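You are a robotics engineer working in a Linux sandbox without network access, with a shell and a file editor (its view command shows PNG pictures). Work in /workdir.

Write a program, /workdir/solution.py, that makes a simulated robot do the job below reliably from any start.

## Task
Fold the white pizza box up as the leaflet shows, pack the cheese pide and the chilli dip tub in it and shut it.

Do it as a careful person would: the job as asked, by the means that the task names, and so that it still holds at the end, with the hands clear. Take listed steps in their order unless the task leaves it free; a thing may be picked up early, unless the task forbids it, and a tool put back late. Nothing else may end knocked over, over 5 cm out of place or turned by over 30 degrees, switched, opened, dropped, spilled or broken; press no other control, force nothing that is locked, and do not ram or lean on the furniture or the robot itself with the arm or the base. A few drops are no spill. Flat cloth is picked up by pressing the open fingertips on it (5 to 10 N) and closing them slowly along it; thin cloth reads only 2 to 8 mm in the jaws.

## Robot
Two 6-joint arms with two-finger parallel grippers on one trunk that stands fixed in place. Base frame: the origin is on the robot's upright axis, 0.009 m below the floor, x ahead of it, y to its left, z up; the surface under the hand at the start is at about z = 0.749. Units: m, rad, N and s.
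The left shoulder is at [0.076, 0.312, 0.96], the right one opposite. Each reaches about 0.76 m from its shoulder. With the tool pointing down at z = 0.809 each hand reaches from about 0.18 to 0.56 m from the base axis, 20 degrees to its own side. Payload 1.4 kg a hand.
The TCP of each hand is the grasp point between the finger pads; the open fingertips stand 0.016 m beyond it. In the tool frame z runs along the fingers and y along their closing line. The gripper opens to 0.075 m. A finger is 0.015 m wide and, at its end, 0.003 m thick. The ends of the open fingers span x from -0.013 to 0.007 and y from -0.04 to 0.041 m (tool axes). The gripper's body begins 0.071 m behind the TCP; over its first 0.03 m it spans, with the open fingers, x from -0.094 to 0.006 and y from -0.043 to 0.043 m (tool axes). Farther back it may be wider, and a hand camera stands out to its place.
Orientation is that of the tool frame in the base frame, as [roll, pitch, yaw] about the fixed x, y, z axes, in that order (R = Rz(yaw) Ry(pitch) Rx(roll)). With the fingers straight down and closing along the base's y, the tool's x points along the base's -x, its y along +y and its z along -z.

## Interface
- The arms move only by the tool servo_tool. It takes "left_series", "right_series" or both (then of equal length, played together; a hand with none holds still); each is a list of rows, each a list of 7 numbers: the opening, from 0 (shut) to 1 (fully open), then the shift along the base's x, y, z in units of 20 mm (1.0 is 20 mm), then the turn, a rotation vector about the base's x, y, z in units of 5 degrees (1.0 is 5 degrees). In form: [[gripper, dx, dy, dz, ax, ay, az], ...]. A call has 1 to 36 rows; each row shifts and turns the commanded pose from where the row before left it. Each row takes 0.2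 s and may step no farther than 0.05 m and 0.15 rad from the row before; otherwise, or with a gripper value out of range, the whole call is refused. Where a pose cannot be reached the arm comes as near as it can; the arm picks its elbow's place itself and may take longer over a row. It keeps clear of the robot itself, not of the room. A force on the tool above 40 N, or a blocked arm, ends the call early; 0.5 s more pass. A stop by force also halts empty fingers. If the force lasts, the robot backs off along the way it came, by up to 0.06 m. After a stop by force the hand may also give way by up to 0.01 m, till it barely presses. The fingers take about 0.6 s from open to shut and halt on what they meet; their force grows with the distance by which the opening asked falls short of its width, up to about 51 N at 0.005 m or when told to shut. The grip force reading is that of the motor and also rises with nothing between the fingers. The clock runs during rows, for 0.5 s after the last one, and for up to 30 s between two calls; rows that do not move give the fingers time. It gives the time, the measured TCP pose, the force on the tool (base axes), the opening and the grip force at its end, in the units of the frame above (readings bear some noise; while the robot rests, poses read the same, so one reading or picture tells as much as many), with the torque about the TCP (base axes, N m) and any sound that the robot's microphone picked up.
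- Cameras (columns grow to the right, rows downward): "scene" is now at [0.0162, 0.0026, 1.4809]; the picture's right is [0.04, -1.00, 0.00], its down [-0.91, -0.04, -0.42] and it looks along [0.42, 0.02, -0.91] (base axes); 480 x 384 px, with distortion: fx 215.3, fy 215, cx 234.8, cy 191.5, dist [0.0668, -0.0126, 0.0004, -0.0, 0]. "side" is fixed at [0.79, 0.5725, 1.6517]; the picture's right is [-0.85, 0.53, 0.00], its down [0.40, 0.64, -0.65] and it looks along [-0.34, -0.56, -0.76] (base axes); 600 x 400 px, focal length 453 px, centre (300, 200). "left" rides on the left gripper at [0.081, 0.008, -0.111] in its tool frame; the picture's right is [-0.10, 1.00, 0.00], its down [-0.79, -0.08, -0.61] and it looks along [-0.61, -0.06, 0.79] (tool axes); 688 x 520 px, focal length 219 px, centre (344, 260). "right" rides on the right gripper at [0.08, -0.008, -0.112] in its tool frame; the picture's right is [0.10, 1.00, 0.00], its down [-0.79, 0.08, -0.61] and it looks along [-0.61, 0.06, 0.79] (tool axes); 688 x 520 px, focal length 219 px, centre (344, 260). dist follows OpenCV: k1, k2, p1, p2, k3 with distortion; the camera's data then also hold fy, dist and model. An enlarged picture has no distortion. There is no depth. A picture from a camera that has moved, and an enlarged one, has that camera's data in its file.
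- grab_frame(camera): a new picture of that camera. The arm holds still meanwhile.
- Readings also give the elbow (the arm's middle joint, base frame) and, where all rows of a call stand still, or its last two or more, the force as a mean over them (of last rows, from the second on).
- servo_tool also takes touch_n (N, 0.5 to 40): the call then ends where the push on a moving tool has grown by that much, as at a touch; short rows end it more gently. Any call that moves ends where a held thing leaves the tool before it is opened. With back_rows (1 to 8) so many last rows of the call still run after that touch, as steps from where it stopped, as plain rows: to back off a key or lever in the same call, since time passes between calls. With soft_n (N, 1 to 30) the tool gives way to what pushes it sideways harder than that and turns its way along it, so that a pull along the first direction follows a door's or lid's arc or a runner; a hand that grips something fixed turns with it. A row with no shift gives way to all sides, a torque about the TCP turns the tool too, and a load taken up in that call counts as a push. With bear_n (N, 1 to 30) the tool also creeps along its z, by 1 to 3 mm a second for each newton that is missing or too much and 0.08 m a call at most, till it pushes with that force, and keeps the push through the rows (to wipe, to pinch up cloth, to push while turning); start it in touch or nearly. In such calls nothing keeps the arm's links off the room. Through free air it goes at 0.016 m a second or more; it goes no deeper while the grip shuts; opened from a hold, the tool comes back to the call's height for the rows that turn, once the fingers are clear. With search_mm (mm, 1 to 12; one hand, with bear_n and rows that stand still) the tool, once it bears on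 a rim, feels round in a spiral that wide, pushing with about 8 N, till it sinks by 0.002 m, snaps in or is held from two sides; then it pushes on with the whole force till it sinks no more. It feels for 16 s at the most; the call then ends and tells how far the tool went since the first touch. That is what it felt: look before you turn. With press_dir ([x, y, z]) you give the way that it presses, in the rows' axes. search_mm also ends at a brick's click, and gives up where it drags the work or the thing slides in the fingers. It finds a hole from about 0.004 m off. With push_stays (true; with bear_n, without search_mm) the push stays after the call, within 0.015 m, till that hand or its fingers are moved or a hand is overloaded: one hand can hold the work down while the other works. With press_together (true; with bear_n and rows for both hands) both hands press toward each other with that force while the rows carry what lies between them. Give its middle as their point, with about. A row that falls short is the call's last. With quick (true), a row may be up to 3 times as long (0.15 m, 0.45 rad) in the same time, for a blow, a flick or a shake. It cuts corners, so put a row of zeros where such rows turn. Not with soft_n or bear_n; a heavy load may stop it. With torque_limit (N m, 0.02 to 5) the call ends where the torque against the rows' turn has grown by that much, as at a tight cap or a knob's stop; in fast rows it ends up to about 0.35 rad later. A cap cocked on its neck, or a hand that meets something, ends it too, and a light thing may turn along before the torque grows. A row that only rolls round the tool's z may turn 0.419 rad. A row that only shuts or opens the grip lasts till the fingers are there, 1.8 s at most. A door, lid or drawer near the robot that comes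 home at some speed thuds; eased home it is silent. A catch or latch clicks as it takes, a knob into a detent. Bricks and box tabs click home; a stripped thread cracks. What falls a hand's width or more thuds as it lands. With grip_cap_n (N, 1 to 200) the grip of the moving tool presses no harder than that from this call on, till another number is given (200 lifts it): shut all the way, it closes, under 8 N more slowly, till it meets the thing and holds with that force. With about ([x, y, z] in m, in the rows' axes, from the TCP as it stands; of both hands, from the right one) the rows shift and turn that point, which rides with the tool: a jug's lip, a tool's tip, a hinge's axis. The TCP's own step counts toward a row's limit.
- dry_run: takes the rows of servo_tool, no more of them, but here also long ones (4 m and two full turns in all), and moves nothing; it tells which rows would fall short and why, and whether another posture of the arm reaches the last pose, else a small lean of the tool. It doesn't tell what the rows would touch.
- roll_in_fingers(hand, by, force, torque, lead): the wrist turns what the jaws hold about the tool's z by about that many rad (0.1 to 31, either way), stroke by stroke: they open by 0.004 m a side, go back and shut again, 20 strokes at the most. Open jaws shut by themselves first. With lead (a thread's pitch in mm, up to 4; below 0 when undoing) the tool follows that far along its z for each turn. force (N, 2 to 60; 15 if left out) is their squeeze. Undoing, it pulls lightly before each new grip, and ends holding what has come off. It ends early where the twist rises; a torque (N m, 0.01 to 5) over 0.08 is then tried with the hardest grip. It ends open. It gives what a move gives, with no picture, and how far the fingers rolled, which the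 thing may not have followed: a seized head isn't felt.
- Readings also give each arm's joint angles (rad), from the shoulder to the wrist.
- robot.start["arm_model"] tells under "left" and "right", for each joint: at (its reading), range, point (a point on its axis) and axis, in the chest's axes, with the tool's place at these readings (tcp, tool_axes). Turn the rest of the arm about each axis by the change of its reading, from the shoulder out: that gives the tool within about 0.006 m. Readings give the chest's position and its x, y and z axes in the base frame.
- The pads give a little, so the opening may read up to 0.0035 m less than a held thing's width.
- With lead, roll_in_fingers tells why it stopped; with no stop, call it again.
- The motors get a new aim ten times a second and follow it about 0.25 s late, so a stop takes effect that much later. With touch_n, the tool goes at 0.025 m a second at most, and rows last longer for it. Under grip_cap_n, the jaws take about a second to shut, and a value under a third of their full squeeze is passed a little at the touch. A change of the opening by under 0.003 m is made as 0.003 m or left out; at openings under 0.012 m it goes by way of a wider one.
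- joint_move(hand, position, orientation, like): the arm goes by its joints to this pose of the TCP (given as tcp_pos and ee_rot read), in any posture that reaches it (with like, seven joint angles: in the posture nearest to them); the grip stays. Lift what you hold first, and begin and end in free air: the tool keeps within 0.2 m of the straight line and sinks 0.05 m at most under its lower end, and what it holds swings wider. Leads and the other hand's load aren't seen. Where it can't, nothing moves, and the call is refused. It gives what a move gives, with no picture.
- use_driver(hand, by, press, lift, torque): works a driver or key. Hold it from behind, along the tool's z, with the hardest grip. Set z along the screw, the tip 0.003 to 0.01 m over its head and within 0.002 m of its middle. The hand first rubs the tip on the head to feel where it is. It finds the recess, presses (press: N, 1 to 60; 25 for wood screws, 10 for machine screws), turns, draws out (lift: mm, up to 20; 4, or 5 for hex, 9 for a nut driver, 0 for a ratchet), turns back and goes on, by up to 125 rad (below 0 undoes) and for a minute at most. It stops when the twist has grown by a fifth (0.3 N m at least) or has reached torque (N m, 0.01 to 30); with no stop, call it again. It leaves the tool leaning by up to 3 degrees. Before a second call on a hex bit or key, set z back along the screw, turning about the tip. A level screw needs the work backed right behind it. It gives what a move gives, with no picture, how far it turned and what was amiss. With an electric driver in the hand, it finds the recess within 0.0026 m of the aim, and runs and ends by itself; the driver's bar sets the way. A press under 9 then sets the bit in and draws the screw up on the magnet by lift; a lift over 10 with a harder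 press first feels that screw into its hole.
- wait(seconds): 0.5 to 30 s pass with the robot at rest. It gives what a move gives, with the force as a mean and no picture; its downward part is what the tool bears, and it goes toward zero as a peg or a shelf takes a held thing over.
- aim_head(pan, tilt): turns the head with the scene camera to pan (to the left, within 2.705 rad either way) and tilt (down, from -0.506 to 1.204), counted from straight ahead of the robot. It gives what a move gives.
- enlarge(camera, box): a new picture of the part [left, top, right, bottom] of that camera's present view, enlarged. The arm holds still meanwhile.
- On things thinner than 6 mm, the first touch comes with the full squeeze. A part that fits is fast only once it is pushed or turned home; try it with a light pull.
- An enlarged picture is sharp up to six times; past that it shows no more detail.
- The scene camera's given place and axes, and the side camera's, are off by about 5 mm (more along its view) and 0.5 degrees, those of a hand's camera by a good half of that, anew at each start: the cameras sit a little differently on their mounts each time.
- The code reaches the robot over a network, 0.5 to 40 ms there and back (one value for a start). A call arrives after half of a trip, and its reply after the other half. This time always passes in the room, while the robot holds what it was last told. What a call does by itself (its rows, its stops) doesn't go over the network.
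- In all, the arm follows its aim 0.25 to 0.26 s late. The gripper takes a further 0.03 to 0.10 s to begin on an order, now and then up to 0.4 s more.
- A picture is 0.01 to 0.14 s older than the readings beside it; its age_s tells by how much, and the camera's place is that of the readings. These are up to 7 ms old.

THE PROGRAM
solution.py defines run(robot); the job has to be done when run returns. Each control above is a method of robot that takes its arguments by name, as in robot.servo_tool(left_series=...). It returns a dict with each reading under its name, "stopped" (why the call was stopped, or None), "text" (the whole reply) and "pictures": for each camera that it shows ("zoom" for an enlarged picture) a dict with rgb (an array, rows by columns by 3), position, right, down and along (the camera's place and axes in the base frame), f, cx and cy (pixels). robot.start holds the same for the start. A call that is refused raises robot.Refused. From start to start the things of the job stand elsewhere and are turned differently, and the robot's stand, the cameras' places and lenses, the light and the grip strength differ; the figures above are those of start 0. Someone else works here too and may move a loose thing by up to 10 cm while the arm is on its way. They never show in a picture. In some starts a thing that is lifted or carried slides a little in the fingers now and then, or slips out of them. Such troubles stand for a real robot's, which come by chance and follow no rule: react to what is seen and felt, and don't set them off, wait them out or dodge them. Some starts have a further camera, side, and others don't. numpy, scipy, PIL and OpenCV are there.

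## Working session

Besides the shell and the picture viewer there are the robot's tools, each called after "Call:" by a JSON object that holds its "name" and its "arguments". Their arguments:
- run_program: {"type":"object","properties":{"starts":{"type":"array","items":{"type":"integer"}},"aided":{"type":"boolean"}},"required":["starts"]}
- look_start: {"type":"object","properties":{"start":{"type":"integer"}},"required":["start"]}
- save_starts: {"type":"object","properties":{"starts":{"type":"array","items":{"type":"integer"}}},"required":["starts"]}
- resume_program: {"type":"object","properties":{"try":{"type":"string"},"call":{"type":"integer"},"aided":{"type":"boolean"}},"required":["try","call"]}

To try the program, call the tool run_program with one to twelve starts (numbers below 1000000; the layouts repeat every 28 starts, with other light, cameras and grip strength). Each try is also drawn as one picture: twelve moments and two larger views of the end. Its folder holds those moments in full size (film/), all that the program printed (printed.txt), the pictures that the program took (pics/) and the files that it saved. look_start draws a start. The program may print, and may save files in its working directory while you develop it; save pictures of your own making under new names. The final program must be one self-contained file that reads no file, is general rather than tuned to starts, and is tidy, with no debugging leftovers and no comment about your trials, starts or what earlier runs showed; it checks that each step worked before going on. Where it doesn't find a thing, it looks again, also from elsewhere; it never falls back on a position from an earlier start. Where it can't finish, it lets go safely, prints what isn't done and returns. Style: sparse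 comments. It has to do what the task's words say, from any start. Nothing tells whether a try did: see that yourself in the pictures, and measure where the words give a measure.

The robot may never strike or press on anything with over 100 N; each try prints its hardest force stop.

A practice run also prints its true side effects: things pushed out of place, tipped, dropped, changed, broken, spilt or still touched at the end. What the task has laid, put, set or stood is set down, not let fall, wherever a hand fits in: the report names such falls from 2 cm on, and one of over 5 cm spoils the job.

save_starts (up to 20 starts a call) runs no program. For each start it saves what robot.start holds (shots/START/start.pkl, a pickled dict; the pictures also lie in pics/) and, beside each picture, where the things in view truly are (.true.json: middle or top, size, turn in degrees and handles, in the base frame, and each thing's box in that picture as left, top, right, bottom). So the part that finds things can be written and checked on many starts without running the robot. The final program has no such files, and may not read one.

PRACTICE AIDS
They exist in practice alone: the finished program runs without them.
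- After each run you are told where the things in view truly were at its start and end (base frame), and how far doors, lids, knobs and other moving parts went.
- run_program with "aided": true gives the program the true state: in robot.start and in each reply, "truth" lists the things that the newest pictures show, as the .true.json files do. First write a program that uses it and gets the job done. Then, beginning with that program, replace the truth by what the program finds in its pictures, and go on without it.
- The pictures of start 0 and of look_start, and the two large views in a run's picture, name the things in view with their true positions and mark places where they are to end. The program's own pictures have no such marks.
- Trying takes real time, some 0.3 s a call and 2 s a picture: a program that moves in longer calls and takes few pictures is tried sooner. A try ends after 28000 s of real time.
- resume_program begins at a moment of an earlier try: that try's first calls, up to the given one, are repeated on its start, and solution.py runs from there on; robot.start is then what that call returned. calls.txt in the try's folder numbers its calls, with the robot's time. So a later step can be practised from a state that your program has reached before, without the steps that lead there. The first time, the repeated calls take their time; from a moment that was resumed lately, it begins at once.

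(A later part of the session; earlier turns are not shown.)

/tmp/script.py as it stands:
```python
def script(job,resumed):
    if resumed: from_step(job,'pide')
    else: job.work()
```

```bash
cd /workdir && cat src/70_job* src/80_run* src/90_main*
```

```text
LEANS = sorted(product((0, 12, 24, 36), (0, 12, 24, 36)), key=lambda lean: np.hypot(*lean))
LID_REST = 17


def pressing(hand, origin, point, rotation, force, hover=70):
    x, y = point
    path = Path(hand, origin).to((x, y, hover), rotation, 0)
    return path.to((x, y, 12), part="press").to((x, y, -2), speed=25).to().to((x, y, 3), force=(0, 0, -force))


def let_go(path, hover=70):
    x, y, _ = path.rows[-1].point
    return path.to(force=(0, 0, 0), part="leave").to((x, y, hover))


def on_panel(angles, name, point):
    """Where a point of the flat blank (mm) gets to when the panels are folded so."""
    return apply(Box(np.eye(4), angles).frame_of(name), mm(*point)) / MM


def arc(start, end, step=8):
    return np.linspace(start, end, 1 + int(np.ceil(abs(end - start) / step)))


def rest_after(angle):
    """The angle that a crease springs back to."""
    return 0.6 * angle - 3


def in_plane(slant):
    """A hand that lies in the flat blank's plane, camera toward the base: from the lid's end (0) or its right (90)."""
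    return turn(-EZ * rad(slant)) @ np.array([[1, 0, 0], [0, 0, -1], [0, 1, 0.0]])


def roll_under(path, y, flattest):
    """Lift the side's edge by friction, and walk the finger's pad under it from one corner to the other."""
    path.to((173, y, 65), attitude(0, 7, 0, 8), OPEN, edge=-7)
    path.to((172, y, 12), part="down").to((171, y, -7), speed=40)
    path.to((168, y, -3), part="under", speed=20).to((164, y, -1), force=(-3.5, 0, -1.5), speed=5)
    path.to((164, y, 16), force=(-3.5, 0, 0), speed=30)
    for out, back, yaw in ((7, 30, 8), (15, 30, -8), (35, 25, -8), (flattest - 5, 15, -8)):
        path.to(rotation=attitude(0, out, back, yaw), speed=30)
    path.to((154, y, 7), attitude(0, flattest), force=(-1, 0, 0), speed=30)


def roll_point(x, front, bend):
    """Where the finger bears on the inner wall when that is bent so far from the front wall."""
    rim = min(0.85 * bend, 90)
    edge = on_panel({"front": front, "rim": rim, "inner": bend - rim}, "inner", (x, -165, 0))
    overlap = np.interp(bend, (55, 90, 110, 125, 155), (12, 3, 3, 8, 3))
    return edge + turn(-EX * rad(max(front + bend, 110))) @ (0, overlap, -1) - 1.5 * EY


def tip_up(path, now, x, out, back):
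    """Stand the front wall up by the end of the inner wall. Tells the bend at which the rolling goes on."""
    path.to(roll_point(x, now, 0) + (0, -10, 35), attitude(90, out, back), 0, edge=4)
    path.to(roll_point(x, now, 0) + (0, 0.2 * back - 8, -4), part="down")
    for front in arc(now, 90, 7):
        path.to(roll_point(x, front, max(front - 70, 0) / 2), attitude(90, out, np.interp(front, (45, 80), (back, 0))),
                force=2 * turn(EX * rad(85 - front))[:, 1], part="tip")
    return 20


def tip_up_again(path, now, x, out, back):
    """The same for a roll that has sprung back: the open fingers straddle it, and the outer one pushes."""
    R = attitude(90, out, 16 + back / 3)
    span = R[:, 1] * np.sign(R[1, 1])
    points = [on_panel({"front": front}, "front", (x, -116, 0)) - 12 * EZ for front in arc(now, 90, 7)]
    start = points[0] + OPEN * span - 9 * EY
    path.to(start + 50 * EZ, R, OPEN, edge=4).to(start, part="down")
    for point in points:
        path.to(point + OPEN * span, force=(0, 2, 0), part="tip", speed=40)
    for gap in (60, 40, 40):
        path.to(point + gap * span + 3 * EZ, gap=gap, speed=20)
    return 120


class Job(Bench):
    def crowding(self, poses, room):
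        rim = apply(poses[..., None, :, :], EDGE_POINT[EDGE_CUT][::5])
        return (np.maximum(room - self.plan.at(self.space, rim).min(-1), 0) / 0.01) ** 2

    def work_place(self):
        """A pose for the blank, lid away from the robot, that both hands reach and that is clear of other things."""
        x, y, yaw = np.array(list(product(np.arange(0.33, 0.48, 0.01), np.arange(-0.2, 0.1, 0.01), range(-16, 17, 4)))).T
        poses = level(np.c_[x, y, 0 * x + self.table], rad(yaw - 90))
        front = apply(poses[:, None], mm((-135, -120, 0), (135, -120, 0)))
        beside = apply(poses[:, None], mm((-185, -10, 0), (185, -10, 0)))
        cost = ((x - 0.38) / 0.04) ** 2 + (y / 0.05) ** 2 + (yaw / 10) ** 2 + self.crowding(poses, 0.022)
        cost += (np.maximum(0.38 - x - 0.22 * abs(rad(yaw)), 0) / 0.008) ** 2
        cost += (np.maximum(self.plan.at(self.overhang, front).max(-1) + 0.005, 0) / 0.01) ** 2
        cost += (np.maximum(0.05 - self.plan.at(self.space, beside).min(-1), 0) / 0.01) ** 2
        return poses[cost.argmin()]

    def slide_way(self, goal):
        """Poses that take the blank to the goal, clear of other things and on the table."""
        start, end = (apply(pose, BLANK_MIDDLE) for pose in (self.box.pose, goal))
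        detours = np.array(list(product(np.arange(-0.12, 0.121, 0.015), np.arange(-0.21, 0.121, 0.015), [0])))
        bends = (norm(detours[:, None] - detours, axis=-1) / 0.03) ** 2
        straight = norm(detours, axis=1).argmin()
        short = wrap(bearing(goal[:3, 0]) - self.box.yaw)
        ways = []
        for angle in [short] + [short - np.sign(short) * 2 * np.pi] * int(abs(short) > rad(140)):
            t = np.linspace(0, 1, max(6, int(abs(angle) / rad(10)) + 2))
            poses = level((start + np.outer(t, end - start))[:, None] + detours, 0.0)
            poses = poses @ level(np.zeros(3), self.box.yaw + t * angle)[:, None] @ level(-BLANK_MIDDLE, 0.0)
            costs = self.crowding(poses, 0.035)
            costs += (np.maximum(self.plan.at(self.overhang, apply(poses, BLANK_MIDDLE)) + 0.21, 0) / 0.02) ** 2
            total, steps = np.where(np.arange(len(detours)) == straight, 0, np.inf), []
            for cost in costs[1:]:
                steps.append((total + bends).argmin(1))
                total = (total + bends).min(1) + cost + 1
            nodes = [straight]
            for step in steps[::-1]:
                nodes.insert(0, step[nodes[0]])
            ways.append((total[straight], poses[np.arange(len(t)), nodes]))
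        return min(ways, key=lambda way: way[0])[1]

    def drag_paths(self, hand, way):
        spots = (143, -45), (143, 0), (143, 45), (95, -140), (95, 170), (95, 220), (70, 262), (0, 262), (0, -140)
        if self.box["right side"] > 10:
            spots = (60, -15), (60, 20), (95, 170)
        spots = mm(*[(s * x, y, 0) for s in (1, -1) for x, y in spots])
        tracks = apply(way[:, None], spots)
        middles = apply(way, BLANK_MIDDLE)[:, None]
        merit = (hand.side * (middles - tracks)[..., 1]).min(0)
        merit -= np.maximum(norm((tracks - hand.shoulder)[..., :2], axis=-1).max(0) - 0.45, 0)
        merit -= self.plan.at(self.overhang, tracks).max(0) > -0.03
        origin = level(self.table * EZ, rad(-90))
        for i in np.argsort(-merit)[:3]:
            track = apply(inverse(origin), tracks[:, i]) / MM * [hand.side, 1, 0]
            for (out, back), spin in product(LEANS, (45, 90, 0)):
                path = pressing(hand, origin, track[0, :2], attitude(spin, out, back), 7, hover=45)
                for before, point in zip(track, track[1:]):
                    pull = unit(point - before) * min(2.8, norm(track[-1] - track[0]) / 4)
                    path.to(point + 3 * EZ, force=pull - 7 * EZ, part="drag", speed=60)
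                yield let_go(path, 45)

    def place_blank(self, leeway=1):
        self.survey()
        goal = self.work_place()
        for _ in range(10):
            way = self.slide_way(goal)
            self.clear_tub(way)
            miss = difference(goal, self.box.pose)
            log("  goal", goal[:2, 3], deg(bearing(goal[:3, 0])), "miss", (miss[:2] * 1000).round(), deg(miss[5]).round())  #dev
            if norm(miss[:3]) < 0.011 * leeway and abs(miss[5]) < rad(5) * leeway:
                return
            way = way[:3] if self.box["right side"] > 10 and norm(miss[:3]) > 0.045 else way[:8]
            right = self.room().best(self.drag_paths(self.right, way))
            left = self.room(right).best(self.drag_paths(self.left, way))
            self.travel(self.room(), left, right)
            if self.sight(self.right):
                for part in ("press", "drag", "leave"):
                    self.play(left[part], right[part])
                self.box = Box(way[-1], self.box.angles)
            self.look()
            self.survey()
        raise Failed("the blank does not slide into place")

    def carry_paths(self, hand, thing, goals, rise):
        """Take a thing across its width, bring it in from the side, and set it down at one of the goals."""
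        pose = self.places[thing]
        if thing is PIDE:
            slants = (0, 6, -6) if rise > 20 else (0, 8, -8, 14, -14, 20, -20)
            turns, depth, leans = (0, 180), 3, product(slants, (0, 14, -14, 26, -26, 36, 45))
        else:
            turns, depth, leans = range(0, 360, 30), 11, product([0], (0, 12, 24, 36, -14))
        starts = [pose @ level(np.zeros(3), rad(angle)) for angle in turns]
        starts.sort(key=lambda start: start[:3, 0] @ (pose[:3, 3] - hand.shoulder))
        for (back, out), goal, start in product(leans, goals, starts[:7]):
            def at(place, height, drawn=0):
                R = place[:3, :3] @ attitude(90, out, back)
                return place[:3, 3] / MM + (depth + height) * EZ + drawn * R[:, 2] / R[2, 2], R

            offset = difference(start, goal)
            beside = nudged(goal, np.r_[0, np.clip(offset[1], -0.24, 0.24), 0, 0, 0, offset[5] / 2])
            path = Path(hand, np.eye(4), side=1).to(*at(start, 0, 62), OPEN)
            path.to(*at(start, abs(back) / 2), part="down", speed=50).to(*at(start, 0), 25, part="grip")
            path.to(*at(start, 12), part="lift", speed=30).to(*at(start, 12, rise - 12), part="carry", speed=60)
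            path.to(*at(beside, rise), speed=100).to(*at(goal, rise), speed=100)
            path.to(*at(goal, 10), part="lower", speed=60).to(*at(goal, -3), speed=20)
            yield path.to(gap=2 * thing.size[1] / MM + 13, part="leave").to().to().to(*at(goal, 12, 12)).to(*at(goal, 60, 12))

    def take(self, path, force):
        """Grip gently; fingers that halt before they squeeze open and shut again."""
        for attempt in range(3):
            self.play(path.pick(path["down"].rows[-1:] * 5) if attempt else path["down"])
            self.play(path["grip"], grip_cap_n=force)
            self.call("wait", seconds=1.5)
            log("   take", round(path.hand.gap * 1000, 1), path.hand.squeeze)  #dev
            if path.hand.squeeze > 3.8 or path.hand.gap < 0.035:
                break

    def carry(self, thing, goals, rise):
        for _ in range(4):
            hands = sorted(self.hands, key=lambda hand: norm(hand.shoulder - self.places[thing][:3, 3]))
            path = self.room(without=[thing.name]).best(
                (path for hand in hands for path in self.carry_paths(hand, thing, goals, rise)), touching=0.034, enough=0.003)
            hand, expected = path.hand, self.places[thing]
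            self.travel(self.room(), path)
            seen = self.spot(thing, self.hand_view(hand), expected[:3, 3])
            if seen is None:
                raise Failed("the %s is not where it was seen" % thing.name)
            spin = wrap(2 * difference(seen, expected)[5]) / 2 * (thing is PIDE)
            self.places[thing] = level(seen[:3, 3], bearing(expected[:3, 0]) + spin)
            found(self, thing)  #dev
            if norm((seen - expected)[:3, 3]) < 0.012 and abs(spin) < 0.12:
                break
        picking = Path(hand, self.places[thing] @ inverse(expected), side=1, rows=path.rows)
        self.take(picking, thing.grip)
        try:
            for move in (picking["lift"], path["carry"], path["lower"]):
                self.play(move)
                if hand.gap < 0.035:
                    raise Failed("the %s is not in the fingers" % thing.name)
            if rise > 20 and hand.tip()[2] > MM * path["lower"].rows[-1].point[2] + 0.016:
                raise Failed("the %s does not go down" % thing.name)
        except (Failed, self.robot.Refused):
            if hand.gap > 0.035:
                rows = path["lift"].rows + path["carry"].rows + path["lower"].rows
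                here = np.argmin([norm(MM * row.point - hand.tip()) for row in rows])
                self.play(picking.pick(rows[here::-1] + path["grip"].rows).to(gap=OPEN).to().to())
            raise
        self.play(path["leave"])
        self.places[thing] = min(goals, key=lambda goal: norm(goal[:3, 3] - hand.tip()))

    def clear_tub(self, way):
        """Set the tub aside if it stands where the blank or the hands have to go."""
        swept = cKDTree(apply(way[:, None], GRID[covers(GRID)]).reshape(-1, 3)[:, :2])
        beside = apply(way[-1], mm((190, -10, 0), (160, -120, 0), (170, 150, 0)))[:, :2]
        tub = self.places[TUB][:3, 3]

        def space(points):
            return np.minimum(swept.query(points[..., :2])[0], cKDTree(beside).query(points[..., :2])[0] - 0.025)

        if space(tub) > 0.055:
            return
        spots = np.array(list(product(np.arange(0.27, 0.52, 0.015), np.arange(-0.56, -0.15, 0.015), [self.table])))
        cost = norm(spots - tub, axis=1) + 10 * np.maximum(0.1 - space(spots), 0)
        cost += 20 * np.maximum(self.plan.at(self.overhang, spots) + 0.06, 0)
        cost += 5 * np.maximum(0.035 - self.plan.at(self.space, spots), 0)
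        self.carry(TUB, [level(spots[cost.argmin()], rad(yaw)) for yaw in (180, 150, 210)], 16)
        self.park(self.room())

    def draw_pide_in(self):
        """Turn a pide that lies far off and crosswise toward the hand, without lifting it clear."""
        for _ in range(2):
            pose = self.places[PIDE]
            way = min((pose[:3, 3] - hand.shoulder for hand in self.hands), key=norm) * [1, 1, 0]
            across = wrap(2 * (bearing(pose[:3, 0]) - bearing(way))) / 2
            if norm(way) < 0.65 - 0.09 * abs(across):
                return
            self.carry(PIDE, [level(pose[:3, 3] - 0.02 * unit(way), bearing(way) + across / 3 + a) for a in (0, np.pi)], 12)
            self.locate(PIDE)

    def pack(self, thing):
        self.look()
        self.locate(thing)
        if thing is PIDE:
            self.draw_pide_in()
            spots = [(-8, y, yaw) for y in (-12, -4) for yaw in (173, -7)]
        else:
            taken = apply(inverse(self.box.pose) @ self.places[PIDE], mm(*[(x, 0, 0) for x in range(-70, 71, 10)]))
            x, y = max(((70, 24), (70, 30), (-70, 26), (70, -24), (-70, -24)),
                       key=lambda spot: min(norm(taken - mm(*spot, 0), axis=1).min(), 0.042))
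            spots = [(x, y, np.sign(x) * inward - 90) for inward in (20, 180, 40, 60)]
        self.carry(thing, [self.box.pose @ level(mm(x, y, 3), rad(yaw)) for x, y, yaw in spots], 80)
        rim = apply(inverse(self.look().pose) @ self.locate(thing), heading(np.arange(0, 6.2, 0.3)) * (*thing.size, 0))
        if (abs(rim[:, :2] - mm(0, 7)) > mm(116, 61)).any():
< truncated lines 271-528 >
...to(gap=0, part="grip", speed=30).to().to(force=(0, 0, -10))
            return way.to(force=(0, 0, 0), part="leave").to(gap=28).to().to().to((x, -68, 62))

        return room.best((path(x, out) for x, out in ((80, 28), (80, 36), (78, 44), (85, 18))), touching=0.04, part="grip")

    def lift_paths(self, hand):
        """The fingers get under a wing's edge and lift the lid and the back wall by it."""
        now = self.box["back"]
        for y, lean, yaw in product((215, 200, 185), (40, 46, 33), (0, -15, -30)):
            def under(back):
                edge = on_panel({"back": back}, "right wing", (153.7, y, 0))
                return edge - 17 * np.array([np.sin(rad(lean)), -0.5, np.cos(rad(lean))])

            path = Path(hand, self.box.pose).to(under(now - 3) + (35, 0, 50), attitude(-90, lean, 0, yaw), 0, edge=6)
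            path.to(under(now - 3) + (28, 0, 0), part="down").to(under(now - 3), speed=40)
            for back in arc(now, 97):
                path.to(under(back), force=2 * turn(EX * rad(back))[:, 2] - EX, part="fold", speed=70)
            for back in arc(90, 36):
                path.to(under(back), force=(back - 36) / 50 * turn(EX * rad(back))[:, 2], part="ease")
            yield path.to(under(36) + (35, 0, 0), part="leave").to(under(36) + (45, 0, 40))

    def lift_back(self):
        work = self.room(without=["back"]).best(path for pair in zip(*map(self.lift_paths, self.hands)) for path in pair)
        room = self.room(work, extra=[self.box.folded({"back": 91, "lid": 10}).cloud()])
        hold = self.holding(self.other(work.hand), [(x, y) for y in (0, -20) for x in (30, 60)], 18, room)
        self.approach(hold, work)
        self.play(work["down"], hold["press"])
        self.play(work["fold"])
        self.call("wait", seconds=8)
        self.ease_off(work, hold)
        self.box = self.box.folded({"back": 45})

    def steering(self, hand, name, point, slant, skew, stages):
        """Pinch a wing or the flap and take it through stages: part, angles (back, lid, panel, hand's slant), push."""
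        box = self.box.seen_from(hand.side)

        def at(back, lid, angle, slant, spin=0, rise=0):
            T, S = (box.folded({"back": back, "lid": lid, name: a}).frame_of(name) for a in (angle, angle + spin))
            R = S[:3, :3] @ in_plane(slant)
            return apply(T, mm(*point, 1.5)) / MM - rise * R[:, 2], R

        state, spin = np.array([box["back"], box["lid"], box[name], slant]), max(skew - box[name], 0)
        path = Path(hand, self.box.pose).to(*at(*state, spin, 45), 48).to(*at(*state, spin), part="down")
        state[2] += spin
        path.to(*at(*state), 0, part="grip", speed=30).to().to().to().to().to().to()
        for part, goal, push in stages:
            for state in np.linspace(state, goal, 2 + int(abs(goal - state).max() / 8))[1:]:
                path.to(*at(*state), force=-push * turn(EX * rad(state[0] + 0.6 * state[1]))[:, 1], part=part)
        return path.to(gap=36, speed=30).to().to(*at(*state, 0, 50), part="leave")

    def wing_paths(self, hand, angle):
        now = self.box[sided(hand.side, "wing")]
        slants = (80, 68) if self.box["lid"] < 8 else (55, 68, 80)
        for goal, slant, skew, extra in product((angle, angle - 6), slants, (32, 42), (0, 2, 4, 6)):
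            first, back, lid = max(now, skew), 62 + extra, 26 + extra / 2
            yield self.steering(hand, "right wing", (141, 210), slant, skew, [
                ("lift", (80, 15, first, 38), 0), ("fold", (85, 25, first, 38), 5), ("fold", (62, 45, first, 38), 6),
                ("fold", (back, lid, first + 30, 38), 0), ("fold", (back, lid, goal, 38), 0),
                ("ease", (47 + 1.5 * extra, LID_REST, rest_after(goal) + 8, 38), 0)])

    def flap_paths(self, angle):
        now = max(self.box["flap"], 0)
        for (back, lid, goal), skew, slant, hand in product(((20, 12, angle), (14, 12, angle), (14, 12, angle - 8)),
                                                            (36, 46), (25, 35), self.hands):
            yield self.steering(hand, "flap", (25, 268), slant, skew + 0.6 * now, [
                ("lift", (42, LID_REST, 60 + 0.4 * now, slant), 0), ("fold", (38, LID_REST, 95, slant), -3),
                ("fold", (back, lid, goal, slant), -6), ("ease", (32, LID_REST, rest_after(goal) + 8, slant), 0)])

    def turn_in(self, name, paths, angle):
        """Fold a wing or the flap with one of these paths while the other hand holds the box."""
        work = self.room(without=["back"]).best(paths, touching=0.03)
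        hold = self.anchoring(self.other(work.hand), self.room(work))
        self.approach(hold, work)
        self.play(work["down"], hold["press"])
        self.play(hold["grip"], grip_cap_n=40)
        self.play(work["grip"], grip_cap_n=45 if name == "flap" else 9)
        self.play(work["lift"])
        self.clamp(work.hand, 0.004)
        self.play(work["fold"])
        self.call("wait", seconds=12)
        self.ease_off(work, hold)
        self.box = self.box.folded({"lid": LID_REST, name: rest_after(angle)})

    def fold_wing(self, hand, angle):
        self.turn_in(sided(hand.side, "wing"), self.wing_paths(hand, angle), angle)

    def fold_flap(self, angle):
        self.turn_in("flap", self.flap_paths(angle), angle)

    def closing_paths(self, hand):
        """The fingers get behind the lid from the side and ride on it as it comes down."""
        now = min(self.box["back"] + self.box["lid"], 118)
        for spin, tilt in product((0, 30), (0, 7, 14, 22, 30)):
            def ride(slope, part, push=2.5, off=0):
                back = np.interp(slope, (now - 20, now, 122), (self.box["back"] - 15, self.box["back"], 90))
                spot = np.interp(slope, (95, 130), (85, 45)) + off, np.interp(slope, (50, 95, 130), (185, 205, 226)), 0
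                normal = turn(EX * rad(slope))[:, 2]
                point = on_panel({"back": back, "lid": slope - back}, "lid", spot) - normal * np.interp(slope, (80, 130), (20, 3))
                leans = np.interp(slope, (90, 140), (55, 40)), np.interp(slope, (70, 110, 150), (tilt, tilt - 20, 0))
                path.to(point, attitude(spin, *leans), 0, force=push * normal, part=part, speed=60)

            path = Path(hand, self.box.pose)
            ride(now - 8, "start", 0, 70)
            ride(now - 8, "down", 0)
            for part, slopes in (("swing", arc(now, 147)), ("tuck", [153]), ("lower", arc(157, 163, 1)), ("enter", [166, 168]),
                                 ("shut", [170, 173]), ("press", [176, 180])):
                for slope in slopes:
                    ride(slope, part, np.interp(slope, (now, 120), (0, 2.6)))
            ride(183, "press", 9)
            yield path.to(force=(0, 0, 0), part="leave").to(path.rows[-1].point + (20, 0, 60))

    def tuck_paths(self, hand):
        """Pinch the front wall's top, and rock the hand so that its inner finger guides the flap in behind that wall."""
        for back, out, x in product((32, 28, 24), (15, 24, 6), (25, 50)):
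            path = Path(hand, self.box.pose).to((x, -70, 75), attitude(90, out, back), 32, edge=6)
            path.to((x, -67, 37), part="down", speed=40).to(gap=0, part="grip", speed=30).to().to()
            path.to((x, -68, 39), attitude(90, out, 0), part="tuck", speed=25).to()
            for lean, tilt in ((out + 22, 3), (out, 7), (out + 22, 10), (out, 14)):
                path.to(rotation=attitude(90, lean, tilt), part="lower", speed=40)
            path.to(rotation=attitude(90, out + 22, 20), part="enter", speed=40)
            path.to(rotation=attitude(90, out, 26), part="shut", speed=40)
            yield path.to(gap=22, part="leave").to().to().to((x, -78, 60), speed=30).to((x + 40, -95, 75))

    def spread_paths(self, hand):
        for y, out, back in product((-20, -35), (0, 10, 20), (0, 12, 24)):
            path = Path(hand, self.box.pose).to((105, y, 75), attitude(0, out, back), 0).to((105, y, 37), part="spread")
            path.to((117, y, 37), speed=20).to(force=(8, 0, 0)).to().to().to()
            yield path.to(force=(0, 0, 0), part="leave").to((107, y, 39), speed=30).to((107, y, 75))

    def spread_sides(self):
        """Push both sides outward, so that the wings pass between them."""
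        right = self.room().best(self.spread_paths(self.right))
        left = self.room(right).best(self.spread_paths(self.left))
        self.approach(left, right)
        for part in ("spread", "leave"):
            self.play(left[part], right[part])
        self.look()

    def shut(self):
        work = self.room(without=["back"]).best(self.closing_paths(self.right))
        tuck = self.room(work, without=["base"]).best(self.tuck_paths(self.left))
        self.approach(tuck, work)
        self.play(tuck["down"], work["down"])
        self.play(tuck["grip"], grip_cap_n=8)
        try:
            self.play(work["swing"], leeway=0.019)
        except Failed:
            self.play(work.undoing("swing", "down", "start"))
            self.play(tuck.undoing("grip").to().to())
            self.play(tuck.undoing("down", "start"))
            raise
        for part in ("tuck", "lower", "enter", "shut"):
            self.play(tuck[part], work[part])
        self.play(tuck["leave"])
        self.play(work["press"])
        self.call("wait", seconds=8)
        self.play(work["leave"])




class Packer(Job):
    """Takes the steps in their order, checks each one, and tries it again if need be."""

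    def recover(self):
        """Take the push off, let go, and draw both hands back."""
        orders = {}
        for hand in self.hands:
            T = hand.chain(hand.q)[0]
            steps = np.outer([0, 0, 0, 0, 0.02, 0.04, 0.06], unit(EZ - T[:3, 2])) * (norm(hand.aim - hand.home) > 0.1)
            aims = np.clip(hand.solve(frame(T[:3, :3], T[:3, 3] + steps))[0], *(hand.limits + [0.03, -0.03]).T)
            orders[hand] = (aims, np.full(len(aims), min(hand.gap + 0.02, MM * OPEN)))
        for move in (lambda: self.send(orders), lambda: self.park(self.room(), self.left), lambda: self.park(self.room())):
            with suppress(Failed, self.robot.Refused):
                move()

    def achieve(self, task, action, check=None, tries=3):
        self.task = task
        for attempt in range(tries):
            try:
                action(attempt)
                done = True
            except (Failed, ValueError, self.robot.Refused) as trouble:
                oops()  #dev
                print("Trouble (%s): %s" % (task, trouble))
                done = False
                self.recover()
            if check and check(attempt) or not check and done:
                checkpoint(self, task)  #dev
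                return
            if self.box and not check:
                self.look()
            log("AGAIN", task)  #dev
        raise Failed("it did not work in %d tries" % tries)

    def fold(self, name, action, least, **ranges):
        def within_reach(attempt):
            if attempt in (1, 2) and self.box["rim"]:
                self.shift_box()
            elif attempt in (1, 2):
                self.place_blank(2.2)
            action(attempt)

        self.achieve("fold the " + name, within_reach, lambda attempt: self.look(**ranges)[name] > least - attempt ** 2, 4)

    def rolled(self, attempt):
        if self.front_stands():
            return self.clicks or attempt == 2
        self.look(front=(0, 75))

    def lid_view(self):
        self.park(self.room())
        return self.close_up(np.vstack([self.box.folded({"back": a, "lid": a - 20}).cloud() for a in (30, 60)]), 20)

    def look_at_lid(self):
        self.box = find_lid(self.lid_view(), self.box)
        compare(self, Fit(self.box, 0, 0, 0), self.wide)  #dev

    def stays_shut(self):
        view = self.lid_view()
        shut, match = find_shut(view, self.box)
        log("   shut?", match)  #dev
        if match < 0.8 or self.spot(PIDE, view, self.box.centre) is not None:
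            return self.look_at_lid()
        self.box = shut
        return lies_flat(view, shut)

    def shut_again(self, attempt):
        """Shut the lid, once splayed wings are folded again; a further try also sees to the flap, sides and place."""
        if self.box["back"] + self.box["lid"] > 150:
            return self.press_down(self.right, (30, -40, 46), 12)
        for hand in self.hands:
            wing = sided(hand.side, "wing")
            if self.look(**{wing: (30, 110)})[wing] < (85.5 if attempt else 83.5):
                self.shift_box(1.6)
                self.fold_wing(hand, 155)
                self.look_at_lid()
        if attempt and self.box["flap"] < 60:
            self.shift_box()
            self.fold_flap(130)
            self.look_at_lid()
        if attempt:
            self.spread_sides()
            self.shift_box(1.6)
        self.shut()

    def work(self):
        self.achieve("find the flat box", lambda _: self.first_look())
        self.achieve("find the box with the hands", lambda _: self.calibrate())
        self.achieve("lay the box ready", lambda _: self.place_blank())
        for hand in (self.right, self.left):
            side, front, back = (sided(hand.side, name) for name in ("side", "front ear", "back ear"))
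            self.fold(side, lambda n: self.fold_side(hand, 145 + 3 * n), 80, **{side: (0, 120), front: (-48, 6), back: (-48, 6)})
        for hand, (end, least) in product((self.right, self.left), (("front", 80), ("back", 85))):
            side, ear = sided(hand.side, "side"), sided(hand.side, end + " ear")
            self.fold(ear, lambda n: self.fold_ear(hand, end, 154 + 5 * n), least, **{side: (60, 110), ear: (-48, 140)})
        self.fold("front", lambda _: self.raise_wall("front", 92), 26, front=(0, 90), back=(-2, 14))
        self.achieve("roll the front wall over the ears", lambda _: self.roll_front(), self.rolled)
        self.fold("back", lambda n: self.raise_wall("back", 60 + 5 * n), 15, back=(0, 90))
        self.achieve("move the box within reach", lambda _: self.shift_box())
        self.fold("back", lambda _: self.lift_back(), 36, back=(5, 70))
        for hand in (self.right, self.left):
            wing = sided(hand.side, "wing")
            self.fold(wing, lambda n: self.fold_wing(hand, 152 + 3 * n), 85.5, back=(10, 70), **{wing: (-10, 110)})
        self.fold("flap", lambda _: self.fold_flap(130), 62, back=(10, 70), flap=(-10, 110))
        self.achieve("move the box within reach", lambda _: self.shift_box(1.6))
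        for thing in (PIDE, TUB):
            self.achieve("pack the " + thing.name, lambda _: self.pack(thing), tries=5)
        self.achieve("shut the box", self.shut_again, lambda _: self.stays_shut(), 5)


def run(robot):
    job = Packer(robot)
    try:
        job.work()
    except (Failed, ValueError, robot.Refused) as trouble:
        job.recover()
        print("Not done, from this step on: %s (%s)." % (job.task, trouble))
    else:
        print("The box is folded, packed and shut.")
```

Call:
{"name": "resume_program", "arguments": {"try": "103_start366", "call": 431, "aided": true}}

```text
start 366: the program ran to its end; ended at 1171 s after 81 calls; force stops 0; side effects: none; picture: runs/109_start366/film.png
truly, at the start (base frame, m): white pizza box middle [0.384, 0.061, 0.737], turned -103.0 degrees; cheese pide middle [0.397, 0.396, 0.752], turned -73.0 degrees; white pizza box inside top [0.385, 0.061, 0.738], turned -103.0 degrees; chilli dip tub middle [0.461, -0.186, 0.751], turned -146.0 degrees; white pizza box left front ear middle [0.321, 0.223, 0.737], turned to -0.0 degrees (shut 90.0, open 0.0); white pizza box wall top middle [0.267, 0.087, 0.737], turned to -0.0 degrees (shut 90.0, open 0.0); white pizza box front wall middle [0.292, 0.082, 0.737], turned to -0.0 degrees (shut 90.0, open 0.0); white pizza box inner wall middle [0.242, 0.093, 0.737], turned to -0.0 degrees (shut 90.0, open 0.0); white pizza box left side middle [0.415, 0.202, 0.737], turned to 0.0 degrees (shut 90.0, open 0.0); white pizza box left back ear middle [0.507, 0.181, 0.737], turned to 0.0 degrees (shut 90.0, open 0.0); white pizza box back wall middle [0.476, 0.04, 0.737], turned to -0.0 degrees (shut 90.0, open 0.0); white pizza box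 right front ear middle [0.258, -0.058, 0.737], turned to -0.0 degrees (shut 90.0, open 0.0); white pizza box right side middle [0.352, -0.08, 0.737], turned to 0.0 degrees (shut 90.0, open 0.0); pide board middle [0.397, 0.396, 0.738], turned -161.0 degrees; white pizza box right back ear middle [0.444, -0.1, 0.737], turned to 0.0 degrees (shut 90.0, open 0.0); white pizza box left lid wing middle [0.595, 0.151, 0.737], turned to 0.0 degrees (shut 90.0, open 0.0)
truly, at the end (base frame, m): white pizza box middle [0.388, 0.007, 0.737], turned -93.0 degrees; cheese pide middle [0.383, 0.015, 0.749], turned -100.0 degrees; white pizza box inside top [0.389, 0.007, 0.738], turned -93.0 degrees; chilli dip tub middle [0.407, -0.066, 0.754], turned -179.0 degrees; pide board middle [0.397, 0.396, 0.738], turned -161.0 degrees
truly, parts that move: white pizza box left front ear turns from 90 (shut) to 0 (open) degrees: -0 at the start, -0 to 89.6 on the way, 89.6 at the end; white pizza box wall top turns from 90 (shut) to 0 (open) degrees: -0 at the start, -0 to 89.3 on the way, 87.6 at the end; white pizza box front wall turns from 90 (shut) to 0 (open) degrees: -0 at the start, -0 to 90.5 on the way, 89.3 at the end; white pizza box inner wall turns from 90 (shut) to 0 (open) degrees: -0 at the start, -0 to 92.1 on the way, 91.5 at the end; white pizza box left side turns from 90 (shut) to 0 (open) degrees: 0 at the start, 0 to 89.6 on the way, 89.6 at the end; white pizza box left back ear turns from 90 (shut) to 0 (open) degrees: 0 at the start, 0 to 90.1 on the way, 90.1 at the end; white pizza box back wall turns from 90 (shut) to 0 (open) degrees: -0 at the start, -0 to 90.6 on the way, 87.2 at the end; white pizza box right front ear turns from 90 (shut) to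 0 (open) degrees: -0 at the start, -0 to -0 on the way, -0 at the end
Trouble (shut the box): the right hand is held up
```

```bash
cd /workdir && cat dev/script.py; sed -n 268,530p src/70_job.py
```

```text
FROM='104_start366/cp420'
def script(job,resumed):
    job.look(back=(10,70))
    job.locate(PIDE);job.locate(TUB)
    job.achieve("shut the box", lambda n: job.shut_again(n) if n else job.shut(), lambda _: job.stays_shut(), 5)
        self.carry(thing, [self.box.pose @ level(mm(x, y, 3), rad(yaw)) for x, y, yaw in spots], 80)
        rim = apply(inverse(self.look().pose) @ self.locate(thing), heading(np.arange(0, 6.2, 0.3)) * (*thing.size, 0))
        if (abs(rim[:, :2] - mm(0, 7)) > mm(116, 61)).any():
            raise Failed("the %s does not lie inside the box" % thing.name)

    def holding(self, hand, spots, force, room, leans=LEANS[:9]):
        return room.best(let_go(pressing(hand, self.box.pose, spot, attitude(spin, out, back), force))
                         for spot in spots for (out, back), spin in product(leans, (0, 30, -30, 60, 90, -60)))

    def approach(self, *paths):
        """Bring the hands over their work, and make sure that the box is still there."""
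        self.travel(self.room(), *paths)
        if not any(self.sight(path.hand) for path in paths):
            raise Failed("the box is not where it was seen")

    def hand_over(self, leaving, holding, *beside):
        self.play(leaving["leave"])
        self.travel(self.room(*beside), holding)
        self.play(holding["press"])

    def side_paths(self, hand, angle):
        """Get a finger under a flat side, or behind one that stands, and fold it to an angle."""
        now = self.box[sided(hand.side, "side")]
        for flattest, y, back in product((55, 48, 42), (-10, -35, 15, 35, 52), (0, 12, 24)):
            path = Path(hand, self.box.pose, finger=1)

            def push(angles, part):
                for a in angles:
                    point = on_panel({"right side": a}, "right side", (155, y, 0))
                    force = np.interp(a, (15, 130, 150), (2, 4, 16)) * (part == "fold") * turn(-EY * rad(a))[:, 2]
                    path.to(point, attitude(0, np.clip(66 - 0.75 * a, 0, flattest), back), force=force, edge=0, part=part)

            if now > 25:
                path.to((175, y, 70), attitude(0, np.clip(80 - 0.75 * now, 0, flattest), back), OPEN)
                path.to((175, y, 15), part="down")
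                push([now - 12], "down")
            else:
                roll_under(path, y, flattest)
            push(arc(max(now - 4, 15), angle), "fold")
            push(arc(angle, rest_after(angle) - 12, 12), "ease")
            yield path.to((140, y, 70), part="leave")

    def stopping(self, hand, y, room):
        """Keep the blank from sliding toward this hand, but leave it free to tip."""
        angle = self.box[sided(hand.side, "side")]
        if angle < 25:
            return self.holding(hand, [(145, y)], 18, room)

        def path(lean, back):
            way = Path(hand, self.box.pose).to((165, y, 70), attitude(0, lean + 90 - angle, back), 0)
            way.to((134, y, 3), part="press").to((127, y, 2), speed=20).to((127, y, 0), force=(0, 0, -9))
            return way.to(force=(0, 0, 0), part="leave").to((140, y, 10)).to((165, y, 70))

        return room.best((path(*leans) for leans in product((24, 16, 32), (0, 12, 24))), touching=0.06)

    def fold_side(self, hand, angle):
        name, helper = sided(hand.side, "side"), self.other(hand)
        work = self.room(without=[name]).best(self.side_paths(hand, angle))
        room = self.room(work)
        hold = self.holding(helper, [(x, y) for x in (10, 35, 60) for y in (0, -30, 30)], 24, room)
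        if self.box[name] > 25:
            self.approach(work, hold)
            self.play(work["down"], hold["press"])
        else:
            stop = self.stopping(helper, work.rows[0].point[1], room)
            self.approach(work, stop)
            self.play(work["down"], stop["press"])
            if self.box[sided(helper.side, "side")] > 25:
                slack = np.clip(abs(apply(inverse(self.box.pose), helper.tip())[0]) - 0.125, 0, 0.008)
                work.origin = self.box.pose @ level(helper.side * slack * EX, 0.0)
            self.play(work["under"])
            self.hand_over(stop, hold)
        self.follow(work["fold"], 23)
        self.call("wait", seconds=10)
        self.ease_off(work, hold)

    def ease_off(self, work, hold):
        self.play(work["ease"])
        self.play(work["leave"])
        self.play(hold["leave"])

    def ear_paths(self, hand, end, goal):
        """Pinch an ear and turn it about its crease; the paths that get nearest to the goal come first."""
        box, name, way = self.box.seen_from(hand.side), "right %s ear" % end, 1 if end == "back" else -1
        now, paths = box[name], []
        for skew, lean, (y, spin) in product((0, 28, 46), (0, -12, 12, -22), ((107, 0), (114, 180))):
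            rotation = turn(EY * np.pi / 2) @ attitude(spin + 90 - 90 * way, 0, -way * lean)

            def at(angle, turned=None, rise=0):
                T, S = (box.folded({name: a}).frame_of(name) for a in (angle, angle if turned is None else turned))
                R = S[:3, :3] @ rotation
                return apply(T, mm(146, way * y, 1.5)) / MM - rise * R[:, 2], R

            angles = arc(now + skew, goal, 6)
            angles = angles[Path(hand, self.box.pose, rows=[Row("", *at(a), 0, (0, 0, 0), 0) for a in angles]).solve()[3] > 0.12]
            if len(angles) < 2 or abs(angles[0] - now) > 52:
                continue
            first, last = angles[[0, -1]]
            path = Path(hand, self.box.pose).to(*at(now, first, 45), 36).to(*at(now, first), part="down")
            path.to(*at(first), 0, part="grip", speed=30).to()
            for a in arc(first, last, 14):
                path.to(*at(a), part="fold")
            for a in arc(last, max(rest_after(last) + 5, first), 14):
                path.to(*at(a), part="ease")
            rest = min(a, rest_after(last) + 8)
            path.to(*at(rest, a), 26, speed=30).to().to(*at(rest, a, 45), part="leave")
            paths.append((abs(goal - last) // 10, path))
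        return [path for _, path in sorted(paths, key=lambda pair: pair[0])]

    def fold_ear(self, hand, end, angle):
        room, paths, hold = self.room(without=[sided(hand.side, end + " ear")]), self.ear_paths(hand, end, angle), None
        while hold is None:
            work = room.best(paths, touching=0.04, enough=0.003)
            paths.remove(work)
            with suppress(Failed):
                hold = self.holding(self.other(hand), product((30, 55, 80), (0, -20, 20)), 16, self.room(work))
            log("   ear path", work.number, hold and hold.number)  #dev
        self.approach(work, hold)
        self.play(work["down"], hold["press"])
        self.play(work["grip"], grip_cap_n=40)
        self.play(work["fold"])
        self.call("wait", seconds=6)
        self.ease_off(work, hold)

    def tip_paths(self, hand, wall, angle):
        """Hold a side and stand the box on a wall that lies on the table, which folds that wall."""
        box, panel = self.box.seen_from(hand.side), PANELS[wall]
        y, leans = (16, (-20, -12)) if wall == "front" else (-34, (24, 16, 8))
        for goal, shift, lean in product((angle, angle - 6, angle - 12), (0.12, 0.15, 0.17, 0.09), leans):
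            grip = box.frame_of("right side") @ frame(turn(EY * np.pi / 2) @ attitude(0, 0, lean), mm(140, y, 1.5))

            def at(a, rise=0):
                R = turn(-panel.axis * rad(a))
                T = frame(R, panel.pivot - R @ panel.pivot - shift * panel.out * np.interp(a, (15, 55, 90), (0, 1, 0.9))) @ grip
                return T[:3, 3] / MM + rise * EZ, T[:3, :3]

            path = Path(hand, self.box.pose).to(*at(0, 50), 36).to(*at(0), part="down")
            path.to(gap=0, part="grip", speed=30).to()
            for a in arc(0, goal):
                path.to(*at(a), force=(0, 0, -np.interp(a, (0, 20, 55, 75), (0, 2, 2, 7))), part="fold")
            for a in arc(goal, 0):
                path.to(*at(a), force=(0, 0, -np.interp(a, (0, 25), (9, 0))), part="ease")
            yield path.to().to(force=(0, 0, 0)).to(gap=36, part="leave").to().to(*at(0, 50))

    def raise_wall(self, wall, angle):
        paths = (path for pair in zip(*(self.tip_paths(hand, wall, angle) for hand in self.hands)) for path in pair)
        work = self.room(without=["base"]).best(paths, enough=0.002)
        self.approach(work)
        self.play(work["down"])
        self.play(work["grip"], grip_cap_n=50)
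        self.play(work["fold"])
        self.call("wait", seconds=8)
        work.hand.check_card()
        self.play(work["ease"], grip_cap_n=7)
        self.play(work["leave"])

    def bracing(self, hand, room):
        """Hold a side upright, pressing the box onto the table."""
        x = on_panel({"right side": self.box[sided(hand.side, "side")]}, "right side", (140, 0, 1.5))[0]

        def path(y, back):
            way = Path(hand, self.box.pose).to((x, y, 70), attitude(0, 0, back), 36)
            way.to((x, y, 14), part="press").to((122, y, 4), speed=40).to((121.5, y, 3), gap=0, force=(0, 0, -2), speed=30)
            way.to().to(force=(0, 0, -20))
            return way.to(force=(0, 0, 0), part="leave").to(gap=36).to().to((x, y, 70))

        return room.best((path(*place) for place in ((8, 0), (14, 10), (20, 20))), touching=0.05)

    def roll_paths(self, hand):
        """Roll the inner wall over the ears, and squeeze it upright."""
        for x, out, back in product((20, 45, 67), (28, 36, 18), (0, -15, -28)):
            path = Path(hand, self.box.pose, finger=1)
            first = (tip_up_again if self.box["rim"] else tip_up)(path, self.box["front"], x, out, back)
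            for bend in arc(first, 140, 9):
                spot = roll_point(x, np.interp(bend, (60, 90), (91, 89.5)), bend)
                gap = min(bend - 20, spot[1] + np.interp(bend, (100, 118), (86, 75)))
                lean = np.interp(bend, (60, 95), (0, 9))
                path.to(spot, attitude(90, out, lean), gap, 7 * turn(EX * rad(2 - bend))[:, 1], part="fold")
            path.to((x, -46, 20), attitude(90, out), 28, (0, -3, -3), part="squeeze", speed=40)
            path.to((x, -46, 10), force=(0, -1, -8), speed=20).to((x, -46, 12), force=(0, 0, -1))
            path.to((x, -62, 15), gap=13, speed=15).to((x, -64, 15), gap=0).to().to()
            path.to((x, -64, 10), force=(0, 0, -8), part="seat")
            path.to(force=(0, 0, 0), part="ease").to(gap=16).to().to(gap=28).to()
            yield path.to((x, -65, 70), part="leave")

    def roll_front(self):
        work = self.room(without=["front"]).best(p for pair in zip(*map(self.roll_paths, self.hands)) for p in pair)
        helper = self.other(work.hand)
        hold = self.bracing(helper, self.room(work))
        push = self.pushing(helper, [(x, -65, 49) for x in (55, 70, 85)], 26, self.room(work["seat"], without=["base"]))
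        self.approach(work, hold)
        self.play(work["down"], hold["press"], grip_cap_n=40)
        self.play(work["tip"])
        self.follow(work["fold"], 16)
        self.box = self.box.folded({"front": 90, "rim": 90, "inner": 90, "left side": 89, "right side": 89})
        self.play(work["squeeze"], grip_cap_n=50)
        self.clamp(work.hand, 0.0105)
        self.play(work["seat"], grip_cap_n=8)
        self.hand_over(hold, push, work["seat"])
        self.ease_off(work, push)
        for hand, force in ((work.hand, 27), (helper, 30)):
            if self.clicks < 2 and self.front_stands():
                self.press_down(hand, (40, -65, 49), force)

    def front_stands(self):
        standing = self.look(front=(20, 93))["front"] > 75
        self.box = self.box.folded({"front": 90} if standing else {n: min(self.box[n], 58) for n in ("rim", "inner")})
        return standing

    def pushing(self, hand, points, force, room):
        """Press on one of these points of the box with shut fingers."""
        def path(back, point, out, spin):
            way = Path(hand, self.box.pose).to(np.add(point, (0, 0, 40)), attitude(spin, out, back), 0)
            way.to(np.add(point, (0, 0, 5)), part="press").to(point, speed=15).to(force=(0, 0, -force)).to()
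            return way.to(force=(0, 0, 0), part="leave").to(np.add(point, (0, 0, 40)))

        return room.best(path(*way) for way in product((0, -10, -20), points, (0, 12, 24, 34), (0, 20, -20, 45)))

    def press_down(self, hand, point, force):
        work = self.pushing(hand, [point], force, self.room(without=["base"]))
        self.approach(work)
        self.play(work["press"])
        self.play(work["leave"])

    def shift_paths(self, hand, goal):
        move = inverse(self.box.pose) @ goal
        for x, out in product((0, 40), (15, 30)):
            point = apply(move, mm(hand.side * x, -68, 28)) / MM * [hand.side, 1, 1]
            path = Path(hand, self.box.pose).to((x, -68, 70), attitude(90, out), 36).to((x, -68, 28), part="down")
            path.to(gap=0, part="grip").to().to()
            path.to(point, attitude(90, out, 0, hand.side * deg(bearing(move[:3, 0]))), part="slide", speed=50).to()
            yield path.to(gap=30, part="leave").to().to(point + 45 * EZ)

    def shift_box(self, leeway=1):
        """Slide the box by its front wall to where both hands reach the lid."""
        self.survey()
        x, y, yaw = np.array(list(product(np.arange(0.32, 0.42, 0.005), np.arange(-0.16, 0.08, 0.01), range(-12, 13, 3)))).T
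        poses = level(np.c_[x, y, 0 * x + self.table], rad(yaw - 90))
        front = apply(poses[:, None], mm((-123, -73, 0), (123, -73, 0)))
        outline = apply(poses[:, None] @ inverse(self.box.pose), self.box.cloud()[::7])
        cost = ((x - 0.372) / 0.015) ** 2 + (y / 0.04) ** 2 + (yaw / 6) ** 2
        cost += (np.maximum(self.plan.at(self.overhang, front).max(-1) + 0.008, 0) / 0.003) ** 2
        cost += (np.maximum(0.035 - self.plan.at(self.space, outline).min(-1), 0) / 0.005) ** 2
        goal = poses[cost.argmin()]
        log("  shift to", goal[:2, 3], deg(bearing(goal[:3, 0])))  #dev
        if (abs(difference(goal, self.box.pose)[[0, 1, 5]]) < leeway * np.array([0.009, 0.02, 0.07])).all():
            return
        work = self.room(without=["base"]).best(p for pair in zip(*(self.shift_paths(h, goal) for h in self.hands)) for p in pair)
        self.approach(work)
        self.play(work["down"])
        self.play(work["grip"], grip_cap_n=20)
        self.play(work["slide"])
        self.play(work["leave"])
        self.box = Box(goal, self.box.angles)
        self.look()

    def anchoring(self, hand, room):
        """Hold the box by its front wall, out of the lid's way."""
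        def path(x, out):
            way = Path(hand, self.box.pose).to((x, -68, 70), attitude(90, out), 30).to((x, -68, 22), part="press", speed=60)
            way.to(gap=0, part="grip", speed=30).to().to(force=(0, 0, -10))
            return way.to(force=(0, 0, 0), part="leave").to(gap=28).to().to().to((x, -68, 62))
```

```bash
cd /workdir && cat runs/109_start366/printed.txt | cut -c1-300; cut -c1-220 runs/109_start366/log.txt | tail -120
```

```text
Trouble (shut the box): the right hand is held up
resume /workdir/runs/104_start366/cp420_929.pkl
   look 421 212/293 [374.  -2.] -91 [-4. -2.] front=90 rim=90 inner=90 back=33 lid=17 flap=76 RS=89 RF=92 RB=89 RW=86 LS=89 LF=91 LB=92 LW=86
   found pide [366.   4.] 82 [-9. -3.] -98.0 0
   found tub [402. -74.] 0 [-3. -3.] -175.0 0
    plan right 7 #0
    plan left 13 #1
    sight left 209 229 0.8
     l.down (49 -69 37) e(-1 -2 0) F(0 1 -1) r.down (87 177 48) e(2 0 -5) F(-1 1 0)  back=35 RB=90 RW=79 box+[-7  1 -1  0 -1]
     l.grip (49 -67 37) e(-1 0 0) F(0 0 0) g14 
     r.swing (41 6 127) e(-4 24 17) F(-3 -3 -8)  back=91 lid=43
     r.start (155 177 53) e(0 1 0) F(0 1 0)  back=47 lid=20
     l.grip (51 -68 36) e(1 -1 -1) F(0 0 0) 
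     l.start (53 -71 71) e(3 -1 -4) F(0 -2 2) 
ERROR Failed('the right hand is held up') [('shut', 1749), ('play', 835)]
   shut? 0.8496094
   look 439 0/393 [374.  -1.] -90 [-4. -2.] front=90/89? rim=90/89? inner=90 back=35/47? lid=33/20? flap=76/77? RS=89/90? RF=92 RB=89/90? RW=86/79? LS=89/90? LF=91/90? LB=92/90? LW=86/89?
AGAIN shut the box
   look 440 309/392 [374.  -1.] -90 [-4. -2.] front=90/89? rim=90/89? inner=90 back=35/47? lid=33/20? flap=76/77? RS=89/90? RF=92 RB=89/90? RW=86/79? LS=89/90? LF=91/90? LB=92/90? LW=88/89?
   look 441 337/394 [374.  -1.] -90 [-4. -2.] front=90/89? rim=90/89? inner=90 back=35/47? lid=33/20? flap=76/77? RS=89/90? RF=92 RB=89/90? RW=77/79? LS=89/90? LF=91/90? LB=92/90? LW=88/89?
   found tub [402. -72.] 0 [-4. -2.] -175.0 0
  shift to [0.37 0.  ] -89.99999999999999
    plan right 14 #1
    plan left 5 #1
    sight left 249 246 2.8
     r.down (125 120 122) e(2 -2 -1) F(0 1 0) l.press (81 -67 22) e(1 1 0) F(0 0 0) g31 
     l.grip (80 -67 22) e(0 1 0) F(0 0 -9) g9 
     r.grip (122 123 123) e(-1 1 0) F(0 0 0) g3  RW=76
     r.lift (124 53 135) e(1 5 -2) F(1 -3 4) g3  back=74 lid=16
     clamp 57.2 0.0021 
     r.fold (117 79 145) e(21 0 10) F(-4 2 -2) g16  back=49 lid=23 flap=52 RW=95 box+[-11  -3   9  -5   5]
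     r.ease (117 115 133) e(3 0 2) F(-1 0 -1)  back=42 lid=18 flap=65 RW=87 box+[11  9 -9  6 -5]
     r.leave (112 104 173) e(3 1 -6) F(0 0 2) 
     l.leave (82 -69 57) e(2 -1 -5) F(2 -1 4) 
   look 458 0/288 [375.   4.] -90 [-4. -2.] front=90/89? rim=90/88? inner=90/91? back=51/42? lid=12/18? flap=58/65? RS=89/90? RF=92 RB=89/90? RW=90/87? LS=89/90? LF=91/90? LB=92/90? LW=88/89?
   found tub [400. -68.] 0 [-3. -3.] -175.0 0
  shift to [0.37 0.  ] -89.99999999999999
    plan left 36 #0
    plan right 8 #0
    sight right 237 236 1.9
     l.down (25 147 169) e(0 -4 -2) F(0 1 -1) r.press (81 -66 24) e(1 2 2) F(-1 0 -2) 
     r.grip (80 -67 23) e(0 1 1) F(0 0 -11) g9  box+[ 2 -1  0  0  0]
     l.grip (25 148 169) e(0 1 1) F(0 0 0) g2  flap=73
     l.lift (25 156 157) e(0 -2 0) F(0 2 -1) g2  back=38 flap=86
     clamp 56.9 0.0017 
     l.fold (20 206 98) e(-5 -2 5) F(0 7 2) g2  back=19 lid=11 flap=127 box+[ 9 -2  2 -2  2]
     l.ease (25 184 137) e(0 0 -3) F(0 -1 1)  back=28 lid=17 flap=77
     l.leave (44 154 170) e(-2 0 -3) F(0 -1 1) 
     r.leave (83 -68 57) e(3 0 -5) F(1 -1 3)  box+[-2  0 -2  1 -2]
   look 476 0/292 [383.   2.] -91 [-4. -2.] front=90/89? rim=90/88? inner=90/92? back=35/29? lid=16/16? flap=74/77? RS=89/90? RF=92 RB=89/90? RW=90/87? LS=89/90? LF=91/90? LB=92/90? LW=88/89?
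    plan right 8 #0
    plan left 8 #0
    sight left 168 141 2.7
     l.spread (116 -20 36) e(-1 0 -1) F(8 0 0) r.spread (116 -22 34) e(-1 -2 -3) F(8 1 1) 
     l.leave (107 -21 71) e(0 -1 -4) F(0 0 1) r.leave (108 -21 71) e(1 -1 -4) F(0 0 1) 
   look 483 239/292 [384.   1.] -91 [-3. -3.] front=90/89? rim=90/88? inner=90/92? back=35/29? lid=16/16? flap=74/77? RS=89/89? RF=92 RB=89/90? RW=90/87? LS=89/89? LF=91/90? LB=92/90? LW=88/89?
   found tub [406. -72.] 0 [-3. -3.] -176.0 0
  shift to [0.37 0.  ] -89.99999999999999
    plan right 22 #1
    plan left 13 #1
    sight left 252 238 1.1
     l.down (49 -66 38) e(-1 1 1) F(0 0 -1) g31 r.down (88 177 50) e(3 1 -4) F(-2 1 0)  back=30 box+[0 2 0 1 0]
     l.grip (49 -67 37) e(-1 0 0) F(0 0 0) g14 
     r.swing (49 -22 105) e(4 -4 -4) F(-2 0 -3)  back=90 lid=61
     l.tuck (52 -65 40) e(2 3 1) F(-1 -1 -1) g9 r.tuck (45 -17 106) e(0 7 6) F(-3 -1 -5)  back=83 lid=68 flap=99 box+[ 2  1  0 -2  0]
     l.lower (51 -71 38) e(1 -3 -1) F(1 0 1) g10 r.lower (45 -26 87) e(0 6 4) F(-2 -1 -5)  lid=75 flap=95 box+[-4  1  0  1  0]
     l.enter (49 -69 39) e(-1 -1 0) F(1 -2 3) g12 r.enter (46 -28 79) e(1 6 5) F(-3 0 -6)  back=86 lid=79 flap=98
     l.shut (51 -69 40) e(1 -1 1) F(0 0 0) g11 r.shut (47 -33 64) e(2 4 0) F(-1 0 -3)  lid=86 flap=94
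     l.leave (88 -94 73) e(-2 1 -2) F(0 -1 1)  flap=91 box+[ 3 -1  0 -2  0]
     r.press (50 -36 44) e(5 2 -2) F(-2 0 -10)  back=89 lid=94 flap=86 RB=92
     r.leave (65 -39 101) e(0 -1 -5) F(1 0 1)  back=87 RB=89
   shut? 1.0
    dark 7
== CP 501 shut the box t 1171 real 242
```

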